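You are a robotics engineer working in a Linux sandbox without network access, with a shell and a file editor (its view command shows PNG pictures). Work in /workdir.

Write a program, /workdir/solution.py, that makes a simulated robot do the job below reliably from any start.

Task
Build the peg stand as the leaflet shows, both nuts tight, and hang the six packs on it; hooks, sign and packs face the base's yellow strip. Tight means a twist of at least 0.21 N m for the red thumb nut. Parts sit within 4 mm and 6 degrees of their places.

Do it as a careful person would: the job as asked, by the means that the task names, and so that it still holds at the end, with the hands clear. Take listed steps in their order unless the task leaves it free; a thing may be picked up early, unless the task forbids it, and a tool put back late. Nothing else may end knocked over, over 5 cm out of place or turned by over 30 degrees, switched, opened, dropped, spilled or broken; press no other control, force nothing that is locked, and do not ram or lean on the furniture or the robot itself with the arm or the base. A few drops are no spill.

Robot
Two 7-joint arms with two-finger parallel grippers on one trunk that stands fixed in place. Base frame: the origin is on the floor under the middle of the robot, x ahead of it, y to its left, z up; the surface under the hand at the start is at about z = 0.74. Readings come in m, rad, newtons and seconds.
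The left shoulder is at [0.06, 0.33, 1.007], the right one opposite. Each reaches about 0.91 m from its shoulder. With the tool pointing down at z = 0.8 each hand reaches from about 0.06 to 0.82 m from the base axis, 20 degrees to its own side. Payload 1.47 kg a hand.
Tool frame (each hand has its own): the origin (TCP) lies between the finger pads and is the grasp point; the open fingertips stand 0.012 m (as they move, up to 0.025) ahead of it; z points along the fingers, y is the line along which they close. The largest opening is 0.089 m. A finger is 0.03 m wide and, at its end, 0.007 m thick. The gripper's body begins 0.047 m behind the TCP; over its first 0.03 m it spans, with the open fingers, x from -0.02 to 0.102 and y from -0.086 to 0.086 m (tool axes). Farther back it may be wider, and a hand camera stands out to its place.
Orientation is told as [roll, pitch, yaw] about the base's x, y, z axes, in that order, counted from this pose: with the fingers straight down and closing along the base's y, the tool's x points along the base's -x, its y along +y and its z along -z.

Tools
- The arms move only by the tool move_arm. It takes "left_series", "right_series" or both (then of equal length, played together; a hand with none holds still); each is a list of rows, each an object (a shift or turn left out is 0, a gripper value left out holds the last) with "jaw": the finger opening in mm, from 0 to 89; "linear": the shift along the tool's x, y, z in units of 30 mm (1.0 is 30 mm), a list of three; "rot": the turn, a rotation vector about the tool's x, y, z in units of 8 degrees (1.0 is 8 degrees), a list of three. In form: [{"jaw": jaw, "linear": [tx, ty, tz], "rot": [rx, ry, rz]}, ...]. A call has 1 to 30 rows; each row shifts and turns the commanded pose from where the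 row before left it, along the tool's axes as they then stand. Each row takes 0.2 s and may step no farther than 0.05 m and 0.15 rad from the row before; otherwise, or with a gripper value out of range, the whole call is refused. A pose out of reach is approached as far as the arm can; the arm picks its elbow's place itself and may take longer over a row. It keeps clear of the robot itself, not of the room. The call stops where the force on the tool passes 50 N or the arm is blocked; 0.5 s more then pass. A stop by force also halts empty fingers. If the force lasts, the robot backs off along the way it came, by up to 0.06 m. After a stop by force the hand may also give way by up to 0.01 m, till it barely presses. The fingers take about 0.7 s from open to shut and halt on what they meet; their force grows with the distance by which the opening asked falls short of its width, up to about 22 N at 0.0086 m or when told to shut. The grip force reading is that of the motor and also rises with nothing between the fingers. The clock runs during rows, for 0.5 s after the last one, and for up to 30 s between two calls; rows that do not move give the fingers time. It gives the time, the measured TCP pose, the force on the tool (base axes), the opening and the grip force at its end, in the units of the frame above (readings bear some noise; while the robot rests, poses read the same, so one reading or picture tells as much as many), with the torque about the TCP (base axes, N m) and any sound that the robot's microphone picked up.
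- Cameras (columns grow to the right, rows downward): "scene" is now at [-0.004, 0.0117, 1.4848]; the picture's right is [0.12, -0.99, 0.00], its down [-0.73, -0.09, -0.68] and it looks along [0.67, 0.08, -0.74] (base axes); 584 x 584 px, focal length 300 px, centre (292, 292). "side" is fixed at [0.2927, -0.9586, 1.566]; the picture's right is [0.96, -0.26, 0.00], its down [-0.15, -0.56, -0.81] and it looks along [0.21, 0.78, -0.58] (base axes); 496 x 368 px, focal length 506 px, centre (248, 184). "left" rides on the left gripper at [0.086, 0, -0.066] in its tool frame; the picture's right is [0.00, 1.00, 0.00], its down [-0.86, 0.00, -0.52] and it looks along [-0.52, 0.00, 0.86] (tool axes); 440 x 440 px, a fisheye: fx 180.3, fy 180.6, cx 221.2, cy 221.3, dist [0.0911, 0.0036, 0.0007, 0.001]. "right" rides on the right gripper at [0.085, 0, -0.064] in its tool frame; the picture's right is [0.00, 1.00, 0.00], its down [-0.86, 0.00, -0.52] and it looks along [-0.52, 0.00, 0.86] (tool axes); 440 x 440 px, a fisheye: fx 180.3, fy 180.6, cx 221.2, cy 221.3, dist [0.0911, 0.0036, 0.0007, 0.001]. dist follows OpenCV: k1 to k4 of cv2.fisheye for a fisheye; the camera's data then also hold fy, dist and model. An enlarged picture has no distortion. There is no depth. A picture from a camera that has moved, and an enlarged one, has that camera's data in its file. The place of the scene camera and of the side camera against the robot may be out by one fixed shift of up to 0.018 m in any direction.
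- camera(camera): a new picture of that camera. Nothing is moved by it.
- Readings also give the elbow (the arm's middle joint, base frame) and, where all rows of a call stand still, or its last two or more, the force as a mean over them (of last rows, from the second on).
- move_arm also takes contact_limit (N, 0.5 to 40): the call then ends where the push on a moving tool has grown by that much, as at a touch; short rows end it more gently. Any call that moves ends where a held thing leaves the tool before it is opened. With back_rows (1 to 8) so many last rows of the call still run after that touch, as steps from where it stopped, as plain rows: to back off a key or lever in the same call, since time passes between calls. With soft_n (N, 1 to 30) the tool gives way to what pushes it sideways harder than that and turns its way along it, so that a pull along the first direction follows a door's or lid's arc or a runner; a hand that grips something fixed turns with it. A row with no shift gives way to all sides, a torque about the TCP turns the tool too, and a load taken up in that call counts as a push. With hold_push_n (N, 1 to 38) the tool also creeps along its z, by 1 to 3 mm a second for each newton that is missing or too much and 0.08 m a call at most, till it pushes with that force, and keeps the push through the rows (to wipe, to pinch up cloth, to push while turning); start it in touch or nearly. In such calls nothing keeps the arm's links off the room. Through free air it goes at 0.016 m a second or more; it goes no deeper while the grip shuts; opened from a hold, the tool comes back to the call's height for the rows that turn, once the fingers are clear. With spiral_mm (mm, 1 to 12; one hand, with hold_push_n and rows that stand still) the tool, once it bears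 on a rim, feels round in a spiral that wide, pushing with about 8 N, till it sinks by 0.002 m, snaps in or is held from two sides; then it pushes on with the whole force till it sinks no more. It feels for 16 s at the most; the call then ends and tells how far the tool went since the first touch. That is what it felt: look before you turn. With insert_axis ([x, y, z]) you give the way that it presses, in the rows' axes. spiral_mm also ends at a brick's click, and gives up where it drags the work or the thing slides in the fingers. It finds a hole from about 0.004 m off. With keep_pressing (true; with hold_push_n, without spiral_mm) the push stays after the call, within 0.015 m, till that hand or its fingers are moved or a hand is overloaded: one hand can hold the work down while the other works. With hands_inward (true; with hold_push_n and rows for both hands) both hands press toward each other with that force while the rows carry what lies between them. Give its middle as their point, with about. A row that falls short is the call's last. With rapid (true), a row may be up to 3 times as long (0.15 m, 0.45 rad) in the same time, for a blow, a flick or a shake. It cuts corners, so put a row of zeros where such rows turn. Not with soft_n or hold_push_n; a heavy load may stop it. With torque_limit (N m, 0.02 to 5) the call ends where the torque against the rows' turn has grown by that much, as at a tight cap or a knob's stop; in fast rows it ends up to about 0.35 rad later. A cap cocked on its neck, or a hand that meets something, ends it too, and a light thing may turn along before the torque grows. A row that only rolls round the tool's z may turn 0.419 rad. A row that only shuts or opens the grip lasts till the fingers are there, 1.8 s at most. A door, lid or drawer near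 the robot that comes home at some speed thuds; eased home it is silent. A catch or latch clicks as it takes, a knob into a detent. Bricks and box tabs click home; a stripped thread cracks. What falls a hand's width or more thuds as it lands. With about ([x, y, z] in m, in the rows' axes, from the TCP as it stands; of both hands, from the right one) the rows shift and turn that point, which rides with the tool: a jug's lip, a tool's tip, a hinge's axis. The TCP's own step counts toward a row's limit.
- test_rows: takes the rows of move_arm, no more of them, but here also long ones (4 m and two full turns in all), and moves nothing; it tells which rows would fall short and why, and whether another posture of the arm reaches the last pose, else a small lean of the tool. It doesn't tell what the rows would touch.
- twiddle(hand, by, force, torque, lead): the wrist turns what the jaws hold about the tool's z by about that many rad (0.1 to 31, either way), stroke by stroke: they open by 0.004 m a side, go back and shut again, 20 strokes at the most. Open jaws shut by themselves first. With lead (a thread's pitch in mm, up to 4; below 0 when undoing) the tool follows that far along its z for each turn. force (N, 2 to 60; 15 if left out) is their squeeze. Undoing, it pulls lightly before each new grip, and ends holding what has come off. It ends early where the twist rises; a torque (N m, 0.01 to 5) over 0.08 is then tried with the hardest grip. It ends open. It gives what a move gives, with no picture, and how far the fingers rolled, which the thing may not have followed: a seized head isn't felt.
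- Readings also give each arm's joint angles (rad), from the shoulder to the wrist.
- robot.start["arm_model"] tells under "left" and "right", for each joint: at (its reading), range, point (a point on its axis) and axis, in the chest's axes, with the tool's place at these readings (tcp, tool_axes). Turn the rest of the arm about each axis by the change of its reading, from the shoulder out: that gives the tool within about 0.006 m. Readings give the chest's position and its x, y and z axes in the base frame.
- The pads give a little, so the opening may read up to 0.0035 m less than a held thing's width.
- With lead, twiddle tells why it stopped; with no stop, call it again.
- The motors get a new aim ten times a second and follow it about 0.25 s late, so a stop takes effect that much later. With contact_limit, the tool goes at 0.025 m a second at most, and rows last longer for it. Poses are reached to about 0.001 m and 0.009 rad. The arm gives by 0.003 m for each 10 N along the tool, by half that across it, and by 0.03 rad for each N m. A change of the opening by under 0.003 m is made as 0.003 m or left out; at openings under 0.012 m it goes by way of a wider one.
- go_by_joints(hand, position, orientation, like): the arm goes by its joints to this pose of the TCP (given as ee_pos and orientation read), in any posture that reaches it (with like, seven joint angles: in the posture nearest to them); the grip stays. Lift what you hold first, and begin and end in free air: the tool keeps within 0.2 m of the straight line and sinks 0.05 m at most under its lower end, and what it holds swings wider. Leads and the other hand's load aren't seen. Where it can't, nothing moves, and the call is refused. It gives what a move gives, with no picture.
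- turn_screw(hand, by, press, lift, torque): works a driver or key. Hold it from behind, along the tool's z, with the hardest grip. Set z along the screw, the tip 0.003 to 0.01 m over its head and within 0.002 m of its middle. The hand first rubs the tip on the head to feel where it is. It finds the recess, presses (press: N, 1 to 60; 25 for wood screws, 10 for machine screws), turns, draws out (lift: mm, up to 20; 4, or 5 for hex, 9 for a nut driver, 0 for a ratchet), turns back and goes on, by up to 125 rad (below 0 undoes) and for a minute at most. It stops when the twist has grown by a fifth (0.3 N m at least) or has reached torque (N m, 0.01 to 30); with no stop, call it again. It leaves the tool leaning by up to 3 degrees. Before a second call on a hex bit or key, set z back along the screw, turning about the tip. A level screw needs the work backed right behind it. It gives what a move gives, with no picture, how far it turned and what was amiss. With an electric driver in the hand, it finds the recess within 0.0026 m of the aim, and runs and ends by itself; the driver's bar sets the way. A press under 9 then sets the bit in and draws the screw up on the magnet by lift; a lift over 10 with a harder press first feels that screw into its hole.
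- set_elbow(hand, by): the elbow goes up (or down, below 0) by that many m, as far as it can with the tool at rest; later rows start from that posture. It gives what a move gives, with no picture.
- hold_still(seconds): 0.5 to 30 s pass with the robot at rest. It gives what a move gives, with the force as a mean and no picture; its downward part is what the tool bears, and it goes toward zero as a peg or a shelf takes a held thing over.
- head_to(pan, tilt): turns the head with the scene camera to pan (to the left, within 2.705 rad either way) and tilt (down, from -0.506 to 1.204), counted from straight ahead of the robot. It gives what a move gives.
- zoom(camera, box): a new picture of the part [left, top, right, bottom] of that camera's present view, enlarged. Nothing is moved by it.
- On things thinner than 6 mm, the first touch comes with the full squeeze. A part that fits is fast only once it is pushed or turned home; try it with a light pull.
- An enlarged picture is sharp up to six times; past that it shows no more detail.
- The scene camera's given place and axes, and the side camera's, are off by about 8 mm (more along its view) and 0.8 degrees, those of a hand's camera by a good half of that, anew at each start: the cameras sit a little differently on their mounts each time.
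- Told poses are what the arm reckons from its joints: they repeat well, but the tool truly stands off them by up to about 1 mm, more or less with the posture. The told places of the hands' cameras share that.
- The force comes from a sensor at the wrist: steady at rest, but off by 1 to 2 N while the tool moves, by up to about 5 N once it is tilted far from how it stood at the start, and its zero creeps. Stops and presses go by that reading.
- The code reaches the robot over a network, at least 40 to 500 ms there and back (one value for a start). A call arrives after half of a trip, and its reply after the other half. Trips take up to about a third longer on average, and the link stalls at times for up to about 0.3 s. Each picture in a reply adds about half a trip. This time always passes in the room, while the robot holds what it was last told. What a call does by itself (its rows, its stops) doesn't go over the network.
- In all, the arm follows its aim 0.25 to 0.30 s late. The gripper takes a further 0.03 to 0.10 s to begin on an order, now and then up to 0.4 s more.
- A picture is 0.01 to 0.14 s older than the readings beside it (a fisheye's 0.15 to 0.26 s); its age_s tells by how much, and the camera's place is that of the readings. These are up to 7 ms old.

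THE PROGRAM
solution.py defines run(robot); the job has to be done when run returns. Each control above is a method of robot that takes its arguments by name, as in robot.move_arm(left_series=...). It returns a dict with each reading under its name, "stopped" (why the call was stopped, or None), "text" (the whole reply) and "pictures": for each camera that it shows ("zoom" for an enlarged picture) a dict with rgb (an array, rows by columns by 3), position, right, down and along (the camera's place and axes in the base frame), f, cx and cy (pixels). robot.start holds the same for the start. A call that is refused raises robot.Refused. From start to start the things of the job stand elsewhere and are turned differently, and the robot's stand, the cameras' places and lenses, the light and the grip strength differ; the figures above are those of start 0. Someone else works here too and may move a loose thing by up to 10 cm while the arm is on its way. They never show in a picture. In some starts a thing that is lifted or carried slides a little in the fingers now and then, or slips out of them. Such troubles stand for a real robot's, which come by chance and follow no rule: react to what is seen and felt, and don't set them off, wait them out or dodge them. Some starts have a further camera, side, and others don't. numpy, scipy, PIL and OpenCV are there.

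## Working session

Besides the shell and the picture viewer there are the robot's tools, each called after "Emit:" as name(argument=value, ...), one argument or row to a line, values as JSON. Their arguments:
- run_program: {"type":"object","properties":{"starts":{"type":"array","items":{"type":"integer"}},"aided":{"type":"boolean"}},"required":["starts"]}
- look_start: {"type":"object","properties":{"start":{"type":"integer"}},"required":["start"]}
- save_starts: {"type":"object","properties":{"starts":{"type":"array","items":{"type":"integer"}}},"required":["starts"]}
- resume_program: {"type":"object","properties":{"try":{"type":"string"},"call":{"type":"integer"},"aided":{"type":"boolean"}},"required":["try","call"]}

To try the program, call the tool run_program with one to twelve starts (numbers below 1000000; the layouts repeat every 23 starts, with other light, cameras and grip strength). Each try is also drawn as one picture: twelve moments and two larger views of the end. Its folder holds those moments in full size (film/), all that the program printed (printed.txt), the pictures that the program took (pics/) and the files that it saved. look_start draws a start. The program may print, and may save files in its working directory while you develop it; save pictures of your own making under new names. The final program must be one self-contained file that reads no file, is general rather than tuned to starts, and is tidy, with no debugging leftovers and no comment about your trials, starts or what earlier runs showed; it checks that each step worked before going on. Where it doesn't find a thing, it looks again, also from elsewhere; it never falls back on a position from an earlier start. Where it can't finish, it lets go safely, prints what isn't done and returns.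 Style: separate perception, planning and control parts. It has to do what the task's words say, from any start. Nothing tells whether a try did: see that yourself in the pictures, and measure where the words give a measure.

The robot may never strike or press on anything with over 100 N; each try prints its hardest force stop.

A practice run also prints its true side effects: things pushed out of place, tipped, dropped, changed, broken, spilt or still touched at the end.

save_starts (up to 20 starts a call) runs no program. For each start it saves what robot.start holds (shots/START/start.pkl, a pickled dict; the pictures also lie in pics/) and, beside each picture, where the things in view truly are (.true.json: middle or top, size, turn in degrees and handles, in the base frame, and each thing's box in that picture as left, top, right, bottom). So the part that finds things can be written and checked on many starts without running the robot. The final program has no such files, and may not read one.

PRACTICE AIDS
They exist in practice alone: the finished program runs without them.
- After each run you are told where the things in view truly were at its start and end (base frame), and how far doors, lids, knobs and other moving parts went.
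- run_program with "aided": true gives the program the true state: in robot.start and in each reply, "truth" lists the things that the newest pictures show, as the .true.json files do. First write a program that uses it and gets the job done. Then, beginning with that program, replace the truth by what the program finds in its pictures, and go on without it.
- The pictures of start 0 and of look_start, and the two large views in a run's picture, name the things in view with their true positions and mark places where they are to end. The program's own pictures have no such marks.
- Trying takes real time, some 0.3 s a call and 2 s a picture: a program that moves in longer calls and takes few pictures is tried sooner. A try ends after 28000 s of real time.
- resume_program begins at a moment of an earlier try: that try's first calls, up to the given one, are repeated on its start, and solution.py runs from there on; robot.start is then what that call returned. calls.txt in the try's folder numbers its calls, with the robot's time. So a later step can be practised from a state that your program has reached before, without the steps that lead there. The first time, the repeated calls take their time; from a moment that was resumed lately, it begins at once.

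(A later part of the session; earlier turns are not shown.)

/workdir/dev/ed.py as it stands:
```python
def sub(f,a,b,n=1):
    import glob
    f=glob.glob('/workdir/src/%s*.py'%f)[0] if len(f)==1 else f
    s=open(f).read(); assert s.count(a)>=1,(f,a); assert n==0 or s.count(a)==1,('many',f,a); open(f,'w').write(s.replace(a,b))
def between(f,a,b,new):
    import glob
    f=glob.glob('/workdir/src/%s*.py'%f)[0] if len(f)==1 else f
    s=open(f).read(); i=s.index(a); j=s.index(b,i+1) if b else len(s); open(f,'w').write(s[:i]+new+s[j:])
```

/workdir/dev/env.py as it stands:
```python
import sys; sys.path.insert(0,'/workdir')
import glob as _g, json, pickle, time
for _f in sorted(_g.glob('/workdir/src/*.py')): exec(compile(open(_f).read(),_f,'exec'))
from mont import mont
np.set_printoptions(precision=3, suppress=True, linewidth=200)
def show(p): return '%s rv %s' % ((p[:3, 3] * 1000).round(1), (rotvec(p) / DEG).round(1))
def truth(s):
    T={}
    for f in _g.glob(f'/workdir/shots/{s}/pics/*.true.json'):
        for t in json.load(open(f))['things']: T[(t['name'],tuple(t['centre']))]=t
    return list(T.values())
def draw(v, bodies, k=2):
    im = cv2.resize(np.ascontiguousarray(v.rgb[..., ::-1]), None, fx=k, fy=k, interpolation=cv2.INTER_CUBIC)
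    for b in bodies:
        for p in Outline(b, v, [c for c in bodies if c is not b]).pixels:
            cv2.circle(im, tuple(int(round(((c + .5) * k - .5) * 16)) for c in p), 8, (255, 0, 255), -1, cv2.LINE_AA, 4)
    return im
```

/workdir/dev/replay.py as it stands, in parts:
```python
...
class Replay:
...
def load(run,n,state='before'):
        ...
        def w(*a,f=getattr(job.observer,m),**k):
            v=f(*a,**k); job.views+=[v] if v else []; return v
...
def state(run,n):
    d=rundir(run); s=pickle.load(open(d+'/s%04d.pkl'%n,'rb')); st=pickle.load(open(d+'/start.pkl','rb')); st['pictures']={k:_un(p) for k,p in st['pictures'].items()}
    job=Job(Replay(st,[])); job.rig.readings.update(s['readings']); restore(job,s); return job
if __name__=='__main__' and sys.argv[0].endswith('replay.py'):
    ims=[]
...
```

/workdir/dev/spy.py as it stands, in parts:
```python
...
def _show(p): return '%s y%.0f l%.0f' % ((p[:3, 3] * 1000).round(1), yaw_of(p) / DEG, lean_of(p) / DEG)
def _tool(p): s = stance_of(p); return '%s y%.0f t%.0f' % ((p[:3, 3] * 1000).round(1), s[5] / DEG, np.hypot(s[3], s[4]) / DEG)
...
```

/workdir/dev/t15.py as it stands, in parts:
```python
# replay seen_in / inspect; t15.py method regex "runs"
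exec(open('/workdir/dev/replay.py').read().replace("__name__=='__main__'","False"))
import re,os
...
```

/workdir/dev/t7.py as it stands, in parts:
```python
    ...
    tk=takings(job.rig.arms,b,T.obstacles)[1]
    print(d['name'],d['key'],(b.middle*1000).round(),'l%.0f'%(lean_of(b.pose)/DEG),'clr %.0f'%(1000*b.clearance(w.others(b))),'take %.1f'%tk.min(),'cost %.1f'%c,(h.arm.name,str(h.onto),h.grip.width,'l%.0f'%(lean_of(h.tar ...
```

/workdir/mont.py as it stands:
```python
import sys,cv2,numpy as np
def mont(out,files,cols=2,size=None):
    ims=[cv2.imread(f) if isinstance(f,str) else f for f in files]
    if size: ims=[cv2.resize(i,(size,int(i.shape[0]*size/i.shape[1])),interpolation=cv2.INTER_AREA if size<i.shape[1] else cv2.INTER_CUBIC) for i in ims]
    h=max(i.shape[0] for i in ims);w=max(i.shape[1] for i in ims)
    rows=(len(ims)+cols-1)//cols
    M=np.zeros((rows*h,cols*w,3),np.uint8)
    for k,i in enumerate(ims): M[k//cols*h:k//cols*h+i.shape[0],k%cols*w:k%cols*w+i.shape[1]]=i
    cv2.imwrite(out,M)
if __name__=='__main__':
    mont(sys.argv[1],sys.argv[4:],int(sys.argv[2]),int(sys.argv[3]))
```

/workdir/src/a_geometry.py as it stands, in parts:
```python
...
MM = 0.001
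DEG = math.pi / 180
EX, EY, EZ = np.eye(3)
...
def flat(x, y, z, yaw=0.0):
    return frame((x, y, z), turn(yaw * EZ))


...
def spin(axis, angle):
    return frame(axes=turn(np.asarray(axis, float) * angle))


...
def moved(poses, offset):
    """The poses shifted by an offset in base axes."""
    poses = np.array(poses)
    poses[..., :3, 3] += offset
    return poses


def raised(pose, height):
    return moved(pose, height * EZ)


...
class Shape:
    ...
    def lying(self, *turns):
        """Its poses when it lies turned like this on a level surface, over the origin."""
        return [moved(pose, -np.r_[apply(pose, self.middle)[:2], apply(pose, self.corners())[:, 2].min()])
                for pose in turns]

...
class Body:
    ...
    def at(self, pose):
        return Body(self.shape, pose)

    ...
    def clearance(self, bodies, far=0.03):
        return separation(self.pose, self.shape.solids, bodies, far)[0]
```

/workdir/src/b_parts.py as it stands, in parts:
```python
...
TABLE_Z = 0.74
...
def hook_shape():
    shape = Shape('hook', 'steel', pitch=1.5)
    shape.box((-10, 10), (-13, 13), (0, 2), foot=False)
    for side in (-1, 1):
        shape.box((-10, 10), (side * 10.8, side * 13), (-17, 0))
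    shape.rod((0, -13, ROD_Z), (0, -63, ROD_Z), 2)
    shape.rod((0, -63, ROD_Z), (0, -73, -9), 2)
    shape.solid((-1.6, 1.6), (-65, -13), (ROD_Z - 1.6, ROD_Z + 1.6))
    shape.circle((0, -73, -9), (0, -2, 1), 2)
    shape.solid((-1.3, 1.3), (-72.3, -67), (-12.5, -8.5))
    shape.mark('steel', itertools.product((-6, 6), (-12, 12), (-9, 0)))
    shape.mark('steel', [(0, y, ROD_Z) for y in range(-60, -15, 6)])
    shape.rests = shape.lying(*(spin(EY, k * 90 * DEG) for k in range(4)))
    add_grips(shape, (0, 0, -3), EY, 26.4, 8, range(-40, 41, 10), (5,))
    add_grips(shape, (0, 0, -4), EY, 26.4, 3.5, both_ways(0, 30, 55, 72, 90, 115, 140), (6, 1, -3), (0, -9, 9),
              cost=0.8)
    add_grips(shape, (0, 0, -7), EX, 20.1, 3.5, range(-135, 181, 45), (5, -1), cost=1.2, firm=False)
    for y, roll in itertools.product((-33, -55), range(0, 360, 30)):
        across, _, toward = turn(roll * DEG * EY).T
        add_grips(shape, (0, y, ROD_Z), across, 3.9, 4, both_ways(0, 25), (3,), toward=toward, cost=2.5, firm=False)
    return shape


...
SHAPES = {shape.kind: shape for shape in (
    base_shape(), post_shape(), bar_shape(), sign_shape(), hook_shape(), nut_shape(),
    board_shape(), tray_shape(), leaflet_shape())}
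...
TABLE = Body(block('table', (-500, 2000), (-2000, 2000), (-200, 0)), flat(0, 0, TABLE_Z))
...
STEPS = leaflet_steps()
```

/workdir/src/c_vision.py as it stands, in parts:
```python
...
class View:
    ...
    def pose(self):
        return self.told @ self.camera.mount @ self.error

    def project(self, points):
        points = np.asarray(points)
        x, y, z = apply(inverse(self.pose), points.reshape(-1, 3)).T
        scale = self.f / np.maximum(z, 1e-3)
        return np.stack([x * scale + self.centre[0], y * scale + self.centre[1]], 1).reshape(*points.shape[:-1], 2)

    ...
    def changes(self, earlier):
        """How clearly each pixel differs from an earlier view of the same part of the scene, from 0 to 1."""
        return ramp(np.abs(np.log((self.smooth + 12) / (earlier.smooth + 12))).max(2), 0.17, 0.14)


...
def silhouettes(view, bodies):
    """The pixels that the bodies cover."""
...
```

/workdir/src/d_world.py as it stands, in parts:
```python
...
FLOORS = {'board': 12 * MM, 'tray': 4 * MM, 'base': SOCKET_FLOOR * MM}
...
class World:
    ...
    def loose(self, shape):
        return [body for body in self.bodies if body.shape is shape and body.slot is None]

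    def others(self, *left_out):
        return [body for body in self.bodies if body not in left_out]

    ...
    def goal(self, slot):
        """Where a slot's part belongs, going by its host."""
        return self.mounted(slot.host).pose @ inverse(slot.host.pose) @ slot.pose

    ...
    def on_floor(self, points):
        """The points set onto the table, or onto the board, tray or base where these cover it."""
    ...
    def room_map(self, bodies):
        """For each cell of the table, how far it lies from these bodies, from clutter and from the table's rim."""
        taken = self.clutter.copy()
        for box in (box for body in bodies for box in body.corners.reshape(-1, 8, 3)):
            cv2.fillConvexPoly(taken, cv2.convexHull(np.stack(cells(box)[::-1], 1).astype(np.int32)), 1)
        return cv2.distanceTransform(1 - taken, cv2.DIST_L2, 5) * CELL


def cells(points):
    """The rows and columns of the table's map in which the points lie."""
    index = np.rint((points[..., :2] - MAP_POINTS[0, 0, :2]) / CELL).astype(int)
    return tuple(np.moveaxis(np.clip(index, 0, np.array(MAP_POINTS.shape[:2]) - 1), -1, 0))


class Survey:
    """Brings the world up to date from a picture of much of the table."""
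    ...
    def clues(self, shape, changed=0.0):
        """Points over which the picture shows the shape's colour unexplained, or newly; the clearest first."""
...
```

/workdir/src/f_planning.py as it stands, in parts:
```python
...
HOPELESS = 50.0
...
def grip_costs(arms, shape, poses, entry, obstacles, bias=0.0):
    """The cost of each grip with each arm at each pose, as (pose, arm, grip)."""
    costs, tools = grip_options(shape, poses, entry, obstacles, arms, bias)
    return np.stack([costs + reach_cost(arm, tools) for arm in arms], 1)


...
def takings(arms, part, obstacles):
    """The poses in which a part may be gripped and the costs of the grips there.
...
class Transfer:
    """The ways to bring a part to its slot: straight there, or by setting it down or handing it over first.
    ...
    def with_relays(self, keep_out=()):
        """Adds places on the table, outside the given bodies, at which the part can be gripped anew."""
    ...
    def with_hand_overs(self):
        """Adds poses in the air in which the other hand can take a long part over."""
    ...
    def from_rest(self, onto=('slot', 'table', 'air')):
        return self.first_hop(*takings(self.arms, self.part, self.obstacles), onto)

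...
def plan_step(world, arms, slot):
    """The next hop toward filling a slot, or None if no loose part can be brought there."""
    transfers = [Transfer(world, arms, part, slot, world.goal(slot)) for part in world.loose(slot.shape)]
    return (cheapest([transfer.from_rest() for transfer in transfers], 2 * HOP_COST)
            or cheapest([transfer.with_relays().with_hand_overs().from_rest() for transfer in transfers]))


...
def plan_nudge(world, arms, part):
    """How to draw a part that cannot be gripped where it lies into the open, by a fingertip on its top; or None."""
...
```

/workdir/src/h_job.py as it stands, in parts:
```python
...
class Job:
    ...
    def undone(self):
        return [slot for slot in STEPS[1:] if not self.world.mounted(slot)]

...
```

View /tmp/a.png

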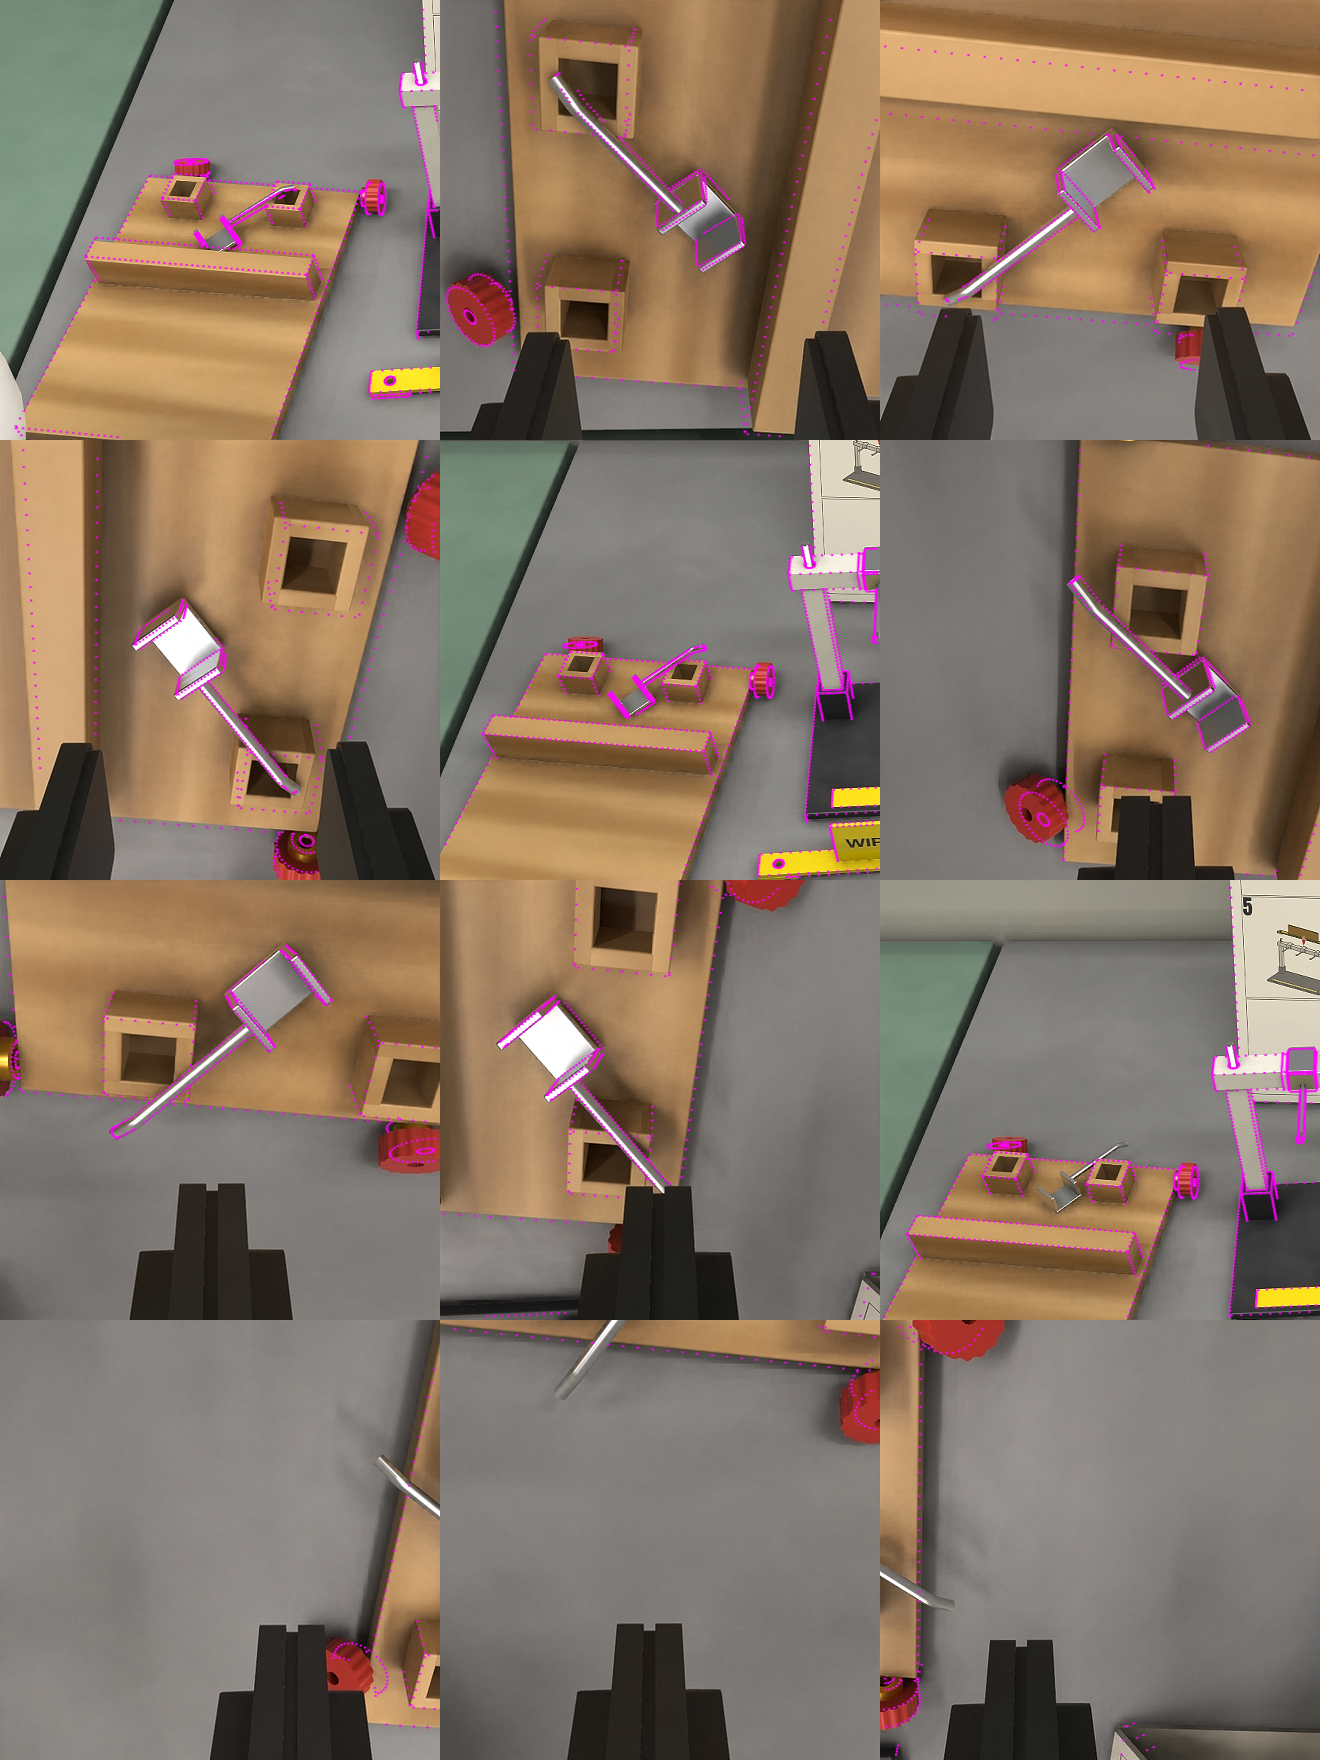

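```bash
cd /workdir && cat > dev/t16.py <<'EOF'
exec(open('/workdir/dev/replay.py').read().replace("__name__=='__main__'","False"))
for n in (312,340,366):
    job=state('28:417',n); w=job.world; arms=job.rig.arms
    slot=job.undone()[0]; part=w.loose(slot.shape)[0]
    obst=w.others(part)+[TABLE]
    src,c=takings(arms,part,obst)
    print(n,_show(part.pose),'finite',np.isfinite(c).sum(axis=(0,2)), 'no obstacles', np.isfinite(takings(arms,part,[TABLE])[1]).sum(axis=(0,2)))
    for g in np.argsort(c.min((0,1)))[:6]:
        print('   ',c[:,:,g].min(),_tool(part.pose@part.shape.grips[g].pose),part.shape.grips[g].width)
    t=Transfer(w,arms,part,slot,w.goal(slot)); print(' slot',np.isfinite(t.costs).sum(axis=(0,2)))
    t.with_relays(); print(' relays',len(t.targets),np.isfinite(t.costs).any(0).sum(1),(t.costs.min(0)<HOPELESS).sum(1), t.from_rest()[0])
    for r,rest in enumerate(part.shape.rests):
        m=np.array([abs(T[2,:3]@rest[2,:3]-1)<0.01 for T in t.targets])&(t.onto=='table'); print('   rest',r,m.sum(),t.costs[m].min(initial=np.inf), (t.costs[m].min(0,initial=np.inf)<HOPELESS).sum(1))
EOF
python3 dev/t16.py
```

```text
312 [625.8 346.6 754.1] y-143 l171 finite [7 0] no obstacles [40  4]
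    3.066827621994208 [636.8 331.8 791. ] y127 t34 3.9
    3.066827621994208 [636.8 331.8 791. ] y-53 t34 3.9
    3.185158741052028 [644.8 337.5 788.5] y132 t45 3.9
    3.2273698244225404 [634.4 335.1 782.2] y128 t36 20.1
    3.249633092036027 [634.4 335.1 782.2] y-52 t36 20.1
    3.9136889174899623 [650.9 331.1 791.6] y125 t31 3.9
 slot [32 62]
 relays 412 [238 239] [202 203] 56.082877004710255
   rest 0 102 5.369135802678809 [96 96]
   rest 1 105 9.419135802675411 [65 65]
   rest 2 102 51.5 [0 0]
   rest 3 102 9.419135802675205 [65 65]
340 [635.7 341.8 754.8] y-144 l172 finite [5 0] no obstacles [38  2]
    3.1359756146452153 [654.  331.4 789.2] y130 t43 3.9
    3.4189924233750926 [645.8 325.8 791.4] y126 t33 3.9
    3.4189924233750926 [645.8 325.8 791.4] y-54 t33 3.9
    3.4327057398342045 [643.6 329.3 782.7] y127 t37 20.1
    3.4546073383639007 [643.6 329.3 782.7] y-53 t37 20.1
    inf [663.8 301.1 797.8] y-54 t8 3.9
 slot [32 62]
 relays 415 [238 239] [202 203] 56.43504180609114
   rest 0 102 5.369135802678809 [96 96]
   rest 1 108 9.419135802675411 [65 65]
   rest 2 102 51.5 [0 0]
   rest 3 102 9.419135802675205 [65 65]
366 [651.4 331.  755. ] y-141 l170 finite [4 0] no obstacles [38  2]
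    1.8169822086608824 [647.6 334.3 781.7] y129 t10 20.1
    1.8169822086608824 [647.6 334.3 781.7] y-51 t10 20.1
    2.05814080232127 [646.8 335.  787.6] y129 t10 20.1
    2.05814080232127 [646.8 335.  787.6] y-51 t10 20.1
    inf [680.  292.9 799.8] y-51 t10 3.9
    inf [674.8 299.6 796.2] y-52 t35 3.9
 slot [32 62]
 relays 427 [238 239] [202 203] 53.31698220866088
   rest 0 105 5.369135802678809 [96 96]
   rest 1 108 9.419135802675411 [65 65]
   rest 2 105 51.5 [0 0]
   rest 3 108 9.419135802675205 [65 65]
```

```bash
cd /workdir && cat > dev/t17.py <<'EOF'
exec(open('/workdir/dev/replay.py').read().replace("__name__=='__main__'","False"))
ims=[]
for a in sys.argv[1:]:
    run,n=a.split('/'); job=load(run,int(n)); o=job.observer; sh=job.args[0]
    ch=o.table.changes(o.complete_in[sh]); 
    cl=list(itertools.islice(Survey(job.world,o.table).clues(sh,ch),6)); print([list(map(int,p*1000)) for p in cl])
    im=o.table.rgb.copy()
    for k,p in enumerate(cl): cv2.putText(im,str(k),tuple(map(int,o.table.project(p))),0,.6,(255,0,255),2)
    scr=silhouettes(o.table,o.table.screens); scr2=silhouettes(o.table,o.complete_in[sh].screens)
    ims+=[im, np.dstack([ch*255, scr*90, scr2*120]).astype(np.uint8)]
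import PIL.Image; PIL.Image.fromarray(np.vstack(ims)).save('/tmp/a.png')
EOF
python3 dev/t17.py 28:417/249
```

```text
[[274, 536, 740], [259, 480, 740], [232, 426, 740], [638, 345, 752], [205, 376, 740], [275, 587, 740]]
```

View /tmp/a.png

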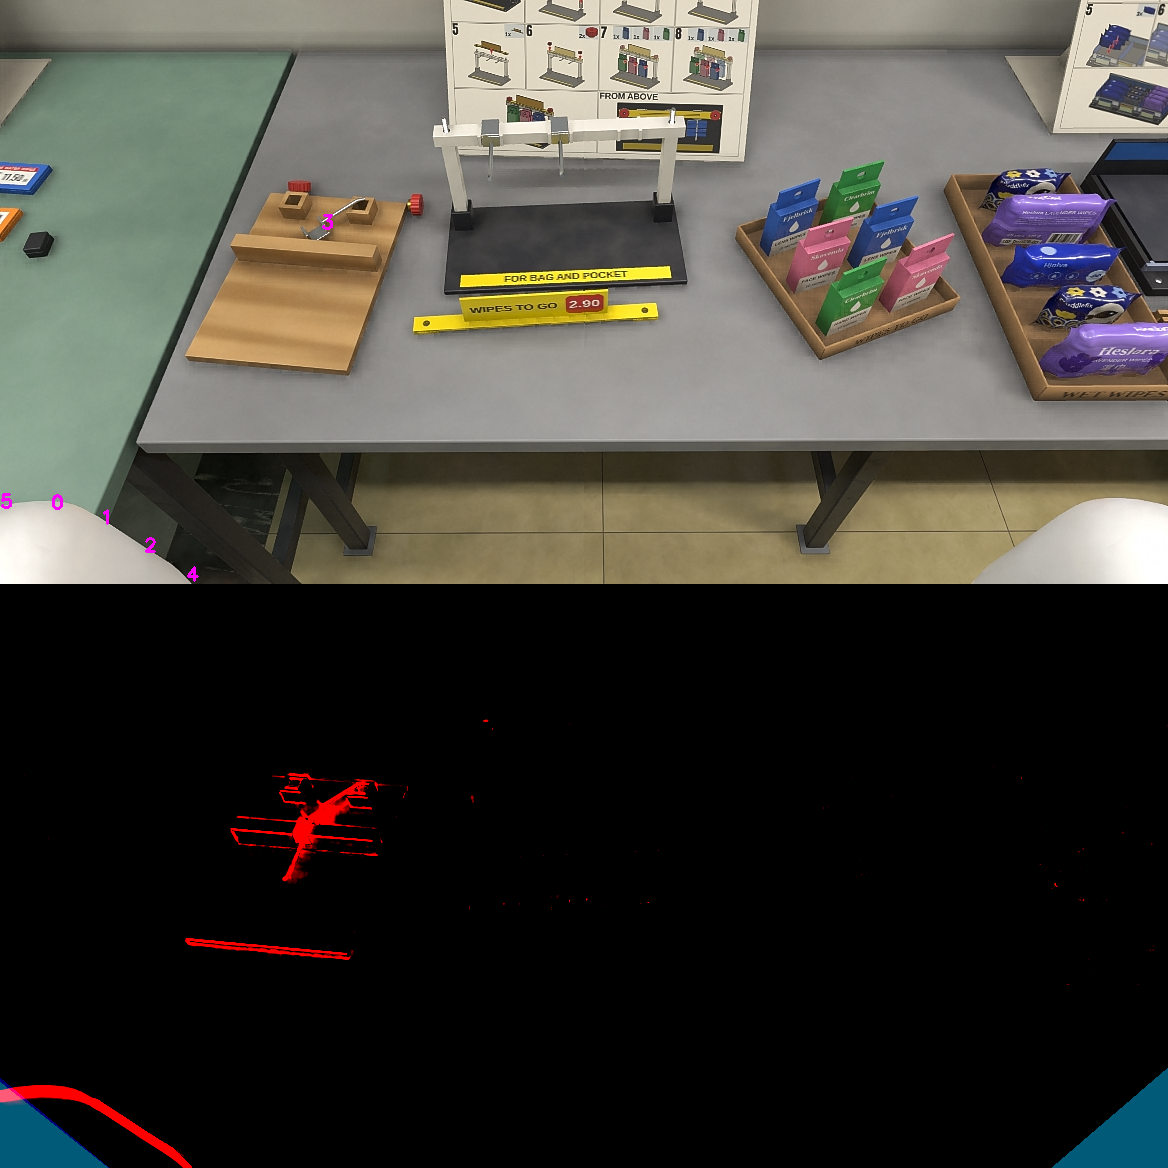

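```bash
cd /workdir && ls dev; ls runs/028_start417/pics | sed -n '200,206p'; cat dev/x_drop*.py 2>/dev/null | head -60; cat dev/env.py
```

```text
col.py
dimfit.py
drop_poses.pkl
drops.py
e1.py
e10.py
e11.py
e2.py
e3.py
e4.py
e5.py
e6.py
e7.py
e8.py
e9.py
ed.py
env.py
errs.py
fake.py
lg.sh
m1.py
m2.py
m3.py
m4.py
m5.py
m6.py
maps.py
mv.py
p1.py
packs.py
pall.sh
replay.py
spy.py
stats.py
t1.py
t10.py
t11.py
t12.py
t13.py
t14.py
t15.py
t16.py
t17.py
t2.py
t3.py
t4.py
t5.py
t6.py
t7.py
t8.py
t9.py
unused.py
viz.py
worlds
x_drop.py
x_post.py
x_prep.py
xlib.py
ylib.py
262_zoom.png
263_zoom.json
263_zoom.png
266_zoom.json
266_zoom.png
267_zoom.json
267_zoom.png

def experiment(spy, job):
    job.prepare(); w, h, ob = job.world, job.handler, job.observer
    rng = np.random.default_rng(int(1e4 * abs(spy.start['left_ee_pos'][0])))
    order = [STEPS[k] for k in (4, 1, 10, 5, 8, 3, 11, 7, 6, 2, 12, 13)]
    done = []
    for n, slot in enumerate(order):
        try:
            spy.truth = []; before = ob.table_view(); t0 = list(spy.truth)
            goal = w.one('base').pose @ slot.pose
            plans = [plan_transfer(w, job.rig.arms, p, slot, goal, False) for p in w.loose(slot.shape) if p not in done]
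            cost, hop = min(plans, key=lambda p: p[0])
            if not np.isfinite(cost) or not h.pick(hop): print('skip', slot.name); h.park(); continue
            arm, part = hop.arm, hop.part
            target = h.tool_for(arm, raised(hop.target @ slot.entry[0], 0.012))
            way = next(x for x in routes(arm, target, h.obstacles(arm)) if arm.can_follow(x))
            rows = rows_through(way, CARRY_STEP); k = max(1, int(len(rows) * rng.uniform(0.15, 0.95)))
            rows = rows[:k + 3]; rows[max(0, len(rows) - 3)]['jaw'] = hop.grip.width + 25
            job.rig.play({arm: rows}); at = part.pose.copy(); arm.held = None; w.forget(part)
            spy.hold_still(seconds=1.5)
            arm.move(tools_of(within_reach(arm, stance_of(raised(arm.pose, 0.06)), 0.005))[0], step=0.02); h.park()
            spy.truth = []; after = ob.table_view(); t1 = list(spy.truth)
            mine = [t for t in t1 if _NAME.get(t['name'], t['name'].split()[0]) == _key(part.shape) and all(np.linalg.norm(b.middle - t['centre']) > .012 for b in w.bodies if b.shape is part.shape) and all(np.linalg.norm(b.position - t['centre']) > .012 for b in done)]
            print('DROP', n, _key(part.shape), _show(at), '->', [(np.round(t['centre'], 3).tolist(), t['yaw'], t['tilt']) for t in mine])
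            point = (np.array(mine[0]['centre']) if mine else w.on_floor([at[:3, 3]])[0]) + rng.normal(size=3) * 0.006
            snap_ = snapshot(job); r = part.shape.radius
            tmp = Body(block('x', (-r / MM, r / MM), (-r / MM, r / MM), (-20, min(r / MM, 60))), frame(point)); w.bodies.append(tmp)
            arm = job.rig.arms[int(point[1] < 0)]
            views = [ob.scene_view(point, r + 0.035)]
            for yaw in (0, 90, 270):
                try:
                    h.travel(arm, vantage(arm, point, arm.sign * yaw * DEG, 0.09 + 0.7 * r, w.bodies)); views.append(ob.hand_view(arm, point, r + 0.035))
                except Mishap as m: print(m)
            w.forget(tmp); h.park()
            d = lambda v: (v.camera.name, {**v.picture, 'rgb': cv2.imencode('.jpg', v.picture['rgb'], [1, 96])[1]}, [(b.shape.solids, b.pose) for b in v.screens])
            pickle.dump(dict(key=_key(part.shape), at=at, point=point, truth=mine, all=spy.truth, world=snap_, before=d(before), after=d(after), views=[d(v) for v in views if v], done=[(b.position, b.key) for b in done]), open('d%02d.pkl' % n, 'wb'))
            mark = Body(part.shape, frame(mine[0]['centre'] if mine else point)); mark.key = _key(part.shape); done.append(mark)
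        except (Mishap, StopIteration, ValueError) as m:
            print('mishap', slot.name, repr(m)); h.make_safe(); h.park()
import sys; sys.path.insert(0,'/workdir')
import glob as _g, json, pickle, time
for _f in sorted(_g.glob('/workdir/src/*.py')): exec(compile(open(_f).read(),_f,'exec'))
from mont import mont
np.set_printoptions(precision=3, suppress=True, linewidth=200)
def show(p): return '%s rv %s' % ((p[:3, 3] * 1000).round(1), (rotvec(p) / DEG).round(1))
def truth(s):
    T={}
    for f in _g.glob(f'/workdir/shots/{s}/pics/*.true.json'):
        for t in json.load(open(f))['things']: T[(t['name'],tuple(t['centre']))]=t
    return list(T.values())
def draw(v, bodies, k=2):
    im = cv2.resize(np.ascontiguousarray(v.rgb[..., ::-1]), None, fx=k, fy=k, interpolation=cv2.INTER_CUBIC)
    for b in bodies:
        for p in Outline(b, v, [c for c in bodies if c is not b]).pixels:
            cv2.circle(im, tuple(int(round(((c + .5) * k - .5) * 16)) for c in p), 8, (255, 0, 255), -1, cv2.LINE_AA, 4)
    return im
```

```bash
cd /workdir && cat dev/drops.py | head -40; cat dev/fake.py | head -70; python3 - <<'EOF'
import pickle
d=pickle.load(open('/workdir/dev/drop_poses.pkl','rb')); print(type(d),len(d)); print(list(d.items())[:1] if isinstance(d,dict) else d[:1])
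EOF
```

```text
exec(open('/workdir/dev/replay.py').read().replace("__name__=='__main__'","False"))
def sample(f):
    d=pickle.load(open(f,'rb')); st=pickle.load(open(f.rsplit('/',1)[0]+'/start.pkl','rb')); st['pictures']={k:_un(p) for k,p in st['pictures'].items()}
    job=Job(Replay(st,[])); job.rig.readings.update(d['world']['readings']); restore(job,d['world'])
    def un(a):
        sc=[]
        for so,p in a[2]: sh=Shape('limb'); sh.solids=so; sc.append(Body(sh,p))
        return View(job.observer.cameras[a[0]],_un(a[1]),sc)
    d['before'],d['after'],d['views']=un(d['before']),un(d['after']),[un(v) for v in d['views']]
    d['shape']=SHAPES.get(d['key']) or PACKS[d['key']]; d['job']=job; d['name']=f[-11:-4]
    return d
FILES=sorted(_g.glob('/workdir/runs/023_*/d*.pkl'))
exec(open('/workdir/dev/env.py').read())
NAME={'peg stand base':'base','cross bar':'bar','header sign':'sign','red thumb nut':'nut','white post':'post','peg hook':'hook'}
class FakeArm:
    def __init__(s,name,sign): s.name,s.sign,s.shoulder,s.held,s.width=name,sign,np.array([.06,.33*sign,1.007]),None,40; s.pose=frame((.467,.565*sign,1.067),tool_axes(sign*2.)); s.joints=[0]*6+[-1.7]
ARMS=[FakeArm('left',1),FakeArm('right',-1)]
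def truth_world(s):
    w=World(); T=truth(s)
    for s2 in (s+23,s+46):
        if _g.glob(f'/workdir/shots/{s2}'):
            T+=[t for t in truth(s2) if all(np.linalg.norm(np.array(t['centre'])-u['centre'])>.012 or t['name']!=u['name'] for u in T)]
    for t in T:
        k=NAME.get(t['name'],t['name'].split()[0]); sh=SHAPES.get(k) or PACKS.get(k)
        if not sh: continue
        R=spin(EZ,t['yaw']*DEG)
        if k=='nut' and t['tilt']>5: R=R@spin(EY,t['tilt']*DEG)
        p=moved(R,np.array(t['centre'])-apply(R,sh.middle))
        if k in('base','bar','sign'): p[2,3]=TABLE_Z
        w.bodies.append(Body(sh,p))
    return w
<class 'dict'> 57
[('234/d00', array([[ 0.07908873, -0.95183426,  0.29623727,  0.58842092],
       [ 0.0889679 ,  0.30272188,  0.94891737,  0.21067205],
       [-0.99288956, -0.04869306,  0.10862458,  0.75021328],
       [ 0.        ,  0.        ,  0.        ,  1.        ]]))]
```

```bash
cd /workdir && cat > /tmp/e.py <<'EOF'
exec(open('dev/ed.py').read())
sub('b', "    for y, roll in itertools.product((-33, -55), range(0, 360, 30)):", "    for y, roll in itertools.product((-33, -55), np.arange(0, 360, 22.5)):")
sub('b', "shape.rests = shape.lying(*(spin(EY, k * 90 * DEG) for k in range(4)))", "shape.rests = shape.lying(*(spin(EY, k * 90 * DEG) for k in range(4)), spin(EX, -90 * DEG))")
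EOF
python3 /tmp/e.py; time python3 dev/t16.py | grep -v "^    "
cat > dev/t18.py <<'EOF'
# recoverability of parts lying anyhow: t18.py kinds seed count
exec(open('/workdir/dev/replay.py').read().replace("__name__=='__main__'","False"))
kinds=sys.argv[1].split(','); rng=np.random.default_rng(int(sys.argv[2])); N=int(sys.argv[3])
files=[f for r in (26,27,28) for f in _g.glob('/workdir/runs/%03d_start*/s0*.pkl'%r)]
res=collections.defaultdict(list)
for kind in kinds:
    n=0
    while n<N:
        f=files[rng.integers(len(files))]; d=f.split('/')[-2]; run='%d:%s'%(int(d[:3]),d[9:]); num=int(f[-8:-4])
        s=pickle.load(open(f,'rb')); todo=[k for k in range(1,16) if all(b[2]!=k for b in s['bodies'])]
        if not todo or STEPS[todo[0]].shape.kind!=kind or (todo[0]==1): continue
        job=state(run,num); w=job.world; arms=job.rig.arms; slot=STEPS[todo[0]]
        if not w.loose(slot.shape): continue
        part=w.loose(slot.shape)[0]; w.bodies=[b for b in w.bodies if b is part or b.slot or b.shape is not part.shape]
        r=n%len(part.shape.rests)
        for _ in range(50):
            share=rng.random(); p=part.middle*share+(1-share)*w.goal(slot)[:3,3]+rng.normal(size=3)*0.05
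            pose=moved(spin(EZ,rng.uniform(0,7))@part.shape.rests[r],w.on_floor([p])[0])
            if part.at(raised(pose,.001)).clearance(w.others(part))>0 and w.room_map([])[cells(p)]>0.02: break
        else: continue
        part.pose=pose; n+=1; t0=time.time()
        hop=plan_step(w,arms,slot); out='hop' if hop else 'nudge' if plan_nudge(w,arms,part) else 'NONE'
        cost=Transfer(w,arms,part,slot,w.goal(slot)).with_relays().with_hand_overs().from_rest()[0] if hop and hop.onto!='slot' else 0
        res[kind,r].append((out,cost,time.time()-t0))
        if not hop: print('  ',out,kind,r,run,num,_show(pose),'take %.1f'%takings(arms,part,w.others(part)+[TABLE])[1].min(),'clear %.0f'%(1000*part.clearance([b for b in w.others(part) if b.kind not in FLOORS])))
for k,v in sorted(res.items()): print(k,dict(collections.Counter(x[0] for x in v)),'costs',[int(x[1]) for x in v if x[0]=='hop'],'t %.0f'%np.mean([x[2] for x in v]))
EOF
(timeout 560 python3 dev/t18.py hook 0 25 > /tmp/o1.txt 2>&1 &  timeout 560 python3 dev/t18.py post,bar,sign 0 12 > /tmp/o2.txt 2>&1; wait); cat /tmp/o1.txt /tmp/o2.txt
```

```text
312 [625.8 346.6 754.1] y-143 l171 finite [7 0] no obstacles [44  0]
 slot [32 62]
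 relays 520 [264 265] [258 259] 24.05201280738546
   rest 0 102 5.369135802678809 [100 100]
   rest 1 105 9.419135802675411 [69 69]
   rest 2 102 19.469135802675204 [48 48]
   rest 3 102 9.419135802675205 [69 69]
   rest 4 108 52.0 [0 0]
340 [635.7 341.8 754.8] y-144 l172 finite [5 0] no obstacles [44  0]
 slot [32 62]
 relays 523 [264 265] [258 259] 24.404177608766346
   rest 0 102 5.369135802678809 [100 100]
   rest 1 108 9.419135802675411 [69 69]
   rest 2 102 19.469135802675204 [48 48]
   rest 3 102 9.419135802675205 [69 69]
   rest 4 108 52.0 [0 0]
366 [651.4 331.  755. ] y-141 l170 finite [4 0] no obstacles [44  0]
 slot [32 62]
 relays 535 [264 265] [258 259] 21.286118011336086
   rest 0 105 5.369135802678809 [100 100]
   rest 1 108 9.419135802675411 [69 69]
   rest 2 105 19.469135802675204 [48 48]
   rest 3 108 9.419135802675205 [69 69]
   rest 4 108 52.0 [0 0]
   nudge hook 0 26:331 178 [552.8 129.6 767. ] y162 l0 take inf clear 17
   NONE hook 4 26:334 272 [581.8 314.3 765. ] y11 l90 take 1.7 clear 30
   nudge hook 0 26:331 178 [647.2 119.8 757. ] y173 l0 take inf clear 30
   nudge hook 1 28:417 434 [674.2 -25.3 760. ] y-125 l90 take inf clear 30
   nudge hook 4 27:364 227 [747.9  73.4 753. ] y170 l90 take 3.2 clear 30
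   nudge hook 4 26:333 198 [642.1 153.7 763. ] y89 l90 take inf clear 11
('hook', 0) {'hop': 3, 'nudge': 2} costs [0, 0, 0] t 3
('hook', 1) {'hop': 4, 'nudge': 1} costs [10, 0, 12, 0] t 7
('hook', 2) {'hop': 5} costs [24, 23, 15, 23, 21] t 10
('hook', 3) {'hop': 5} costs [13, 15, 15, 16, 0] t 8
('hook', 4) {'hop': 2, 'NONE': 1, 'nudge': 2} costs [11, 25] t 9
   nudge sign 2 28:414 272 [732.6 138.2 751.3] y-90 l101 take inf clear 30
   nudge sign 0 28:422 280 [654.  -21.9 750. ] y9 l0 take inf clear 30
('bar', 0) {'hop': 6} costs [0, 0, 0, 0, 0, 0] t 0
('bar', 1) {'hop': 6} costs [8, 7, 8, 9, 8, 8] t 7
('post', 0) {'hop': 6} costs [0, 0, 0, 0, 0, 0] t 0
('post', 1) {'hop': 6} costs [0, 0, 10, 0, 0, 10] t 1
('sign', 0) {'hop': 3, 'nudge': 1} costs [0, 0, 0] t 1
('sign', 1) {'hop': 4} costs [6, 6, 7, 6] t 10
('sign', 2) {'nudge': 1, 'hop': 3} costs [6, 7, 6] t 9
real	0m18.559s
user	0m17.923s
sys	0m0.828s
```

```bash
cd /workdir && cat > /tmp/t.py <<'EOF'
exec(open('/workdir/dev/replay.py').read().replace("__name__=='__main__'","False"))
job=state('28:417',312); arms=job.rig.arms; sh=SHAPES['hook']
print(len(sh.grips))
ok={}
for r,rest in enumerate(sh.rests):
  for drop in (0,3,6):
    poses=[flat(.45,.1,TABLE_Z+drop*MM,y*DEG)@rest for y in range(0,360,30)]
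    ok[r,drop]=np.isfinite(grip_costs(arms,sh,poses,None,[TABLE])).any((0,1))
for a in range(5):
  for b in range(5):
    if a!=b:
      both=[np.flatnonzero(ok[a,0]&ok[b,d]) for d in (0,3,6)]
      print(a,'->',b,[len(x) for x in both],[(sh.grips[g].width,(sh.grips[g].pose[:3,2]).round(2).tolist()) for g in both[2][:8:2]])
EOF
python3 /tmp/t.py
```

```text
288
0 -> 1 [3, 5, 9] [(26.4, [0.64, 0.0, -0.77]), (26.4, [0.5, 0.0, -0.87]), (26.4, [0.5, 0.0, -0.87]), (26.4, [0.82, 0.0, -0.57])]
0 -> 2 [0, 0, 0] []
0 -> 3 [3, 5, 9] [(26.4, [-0.5, 0.0, -0.87]), (26.4, [-0.82, 0.0, -0.57]), (26.4, [-0.82, 0.0, -0.57]), (26.4, [-0.5, 0.0, -0.87])]
0 -> 4 [0, 0, 0] []
1 -> 0 [3, 4, 6] [(26.4, [0.5, 0.0, -0.87]), (26.4, [0.5, 0.0, -0.87]), (26.4, [0.82, 0.0, -0.57])]
1 -> 2 [0, 0, 0] []
1 -> 3 [0, 0, 0] []
1 -> 4 [0, 0, 0] []
2 -> 0 [0, 0, 0] []
2 -> 1 [0, 2, 2] [(3.9, [0.71, 0.0, 0.71])]
2 -> 3 [0, 2, 2] [(3.9, [-0.71, 0.0, 0.71])]
2 -> 4 [0, 0, 0] []
3 -> 0 [3, 4, 6] [(26.4, [-0.82, 0.0, -0.57]), (26.4, [-0.82, 0.0, -0.57]), (26.4, [-0.5, 0.0, -0.87])]
3 -> 1 [0, 0, 0] []
3 -> 2 [0, 0, 0] []
3 -> 4 [0, 0, 0] []
4 -> 0 [0, 0, 0] []
4 -> 1 [0, 0, 0] []
4 -> 2 [0, 0, 0] []
4 -> 3 [0, 0, 0] []
```

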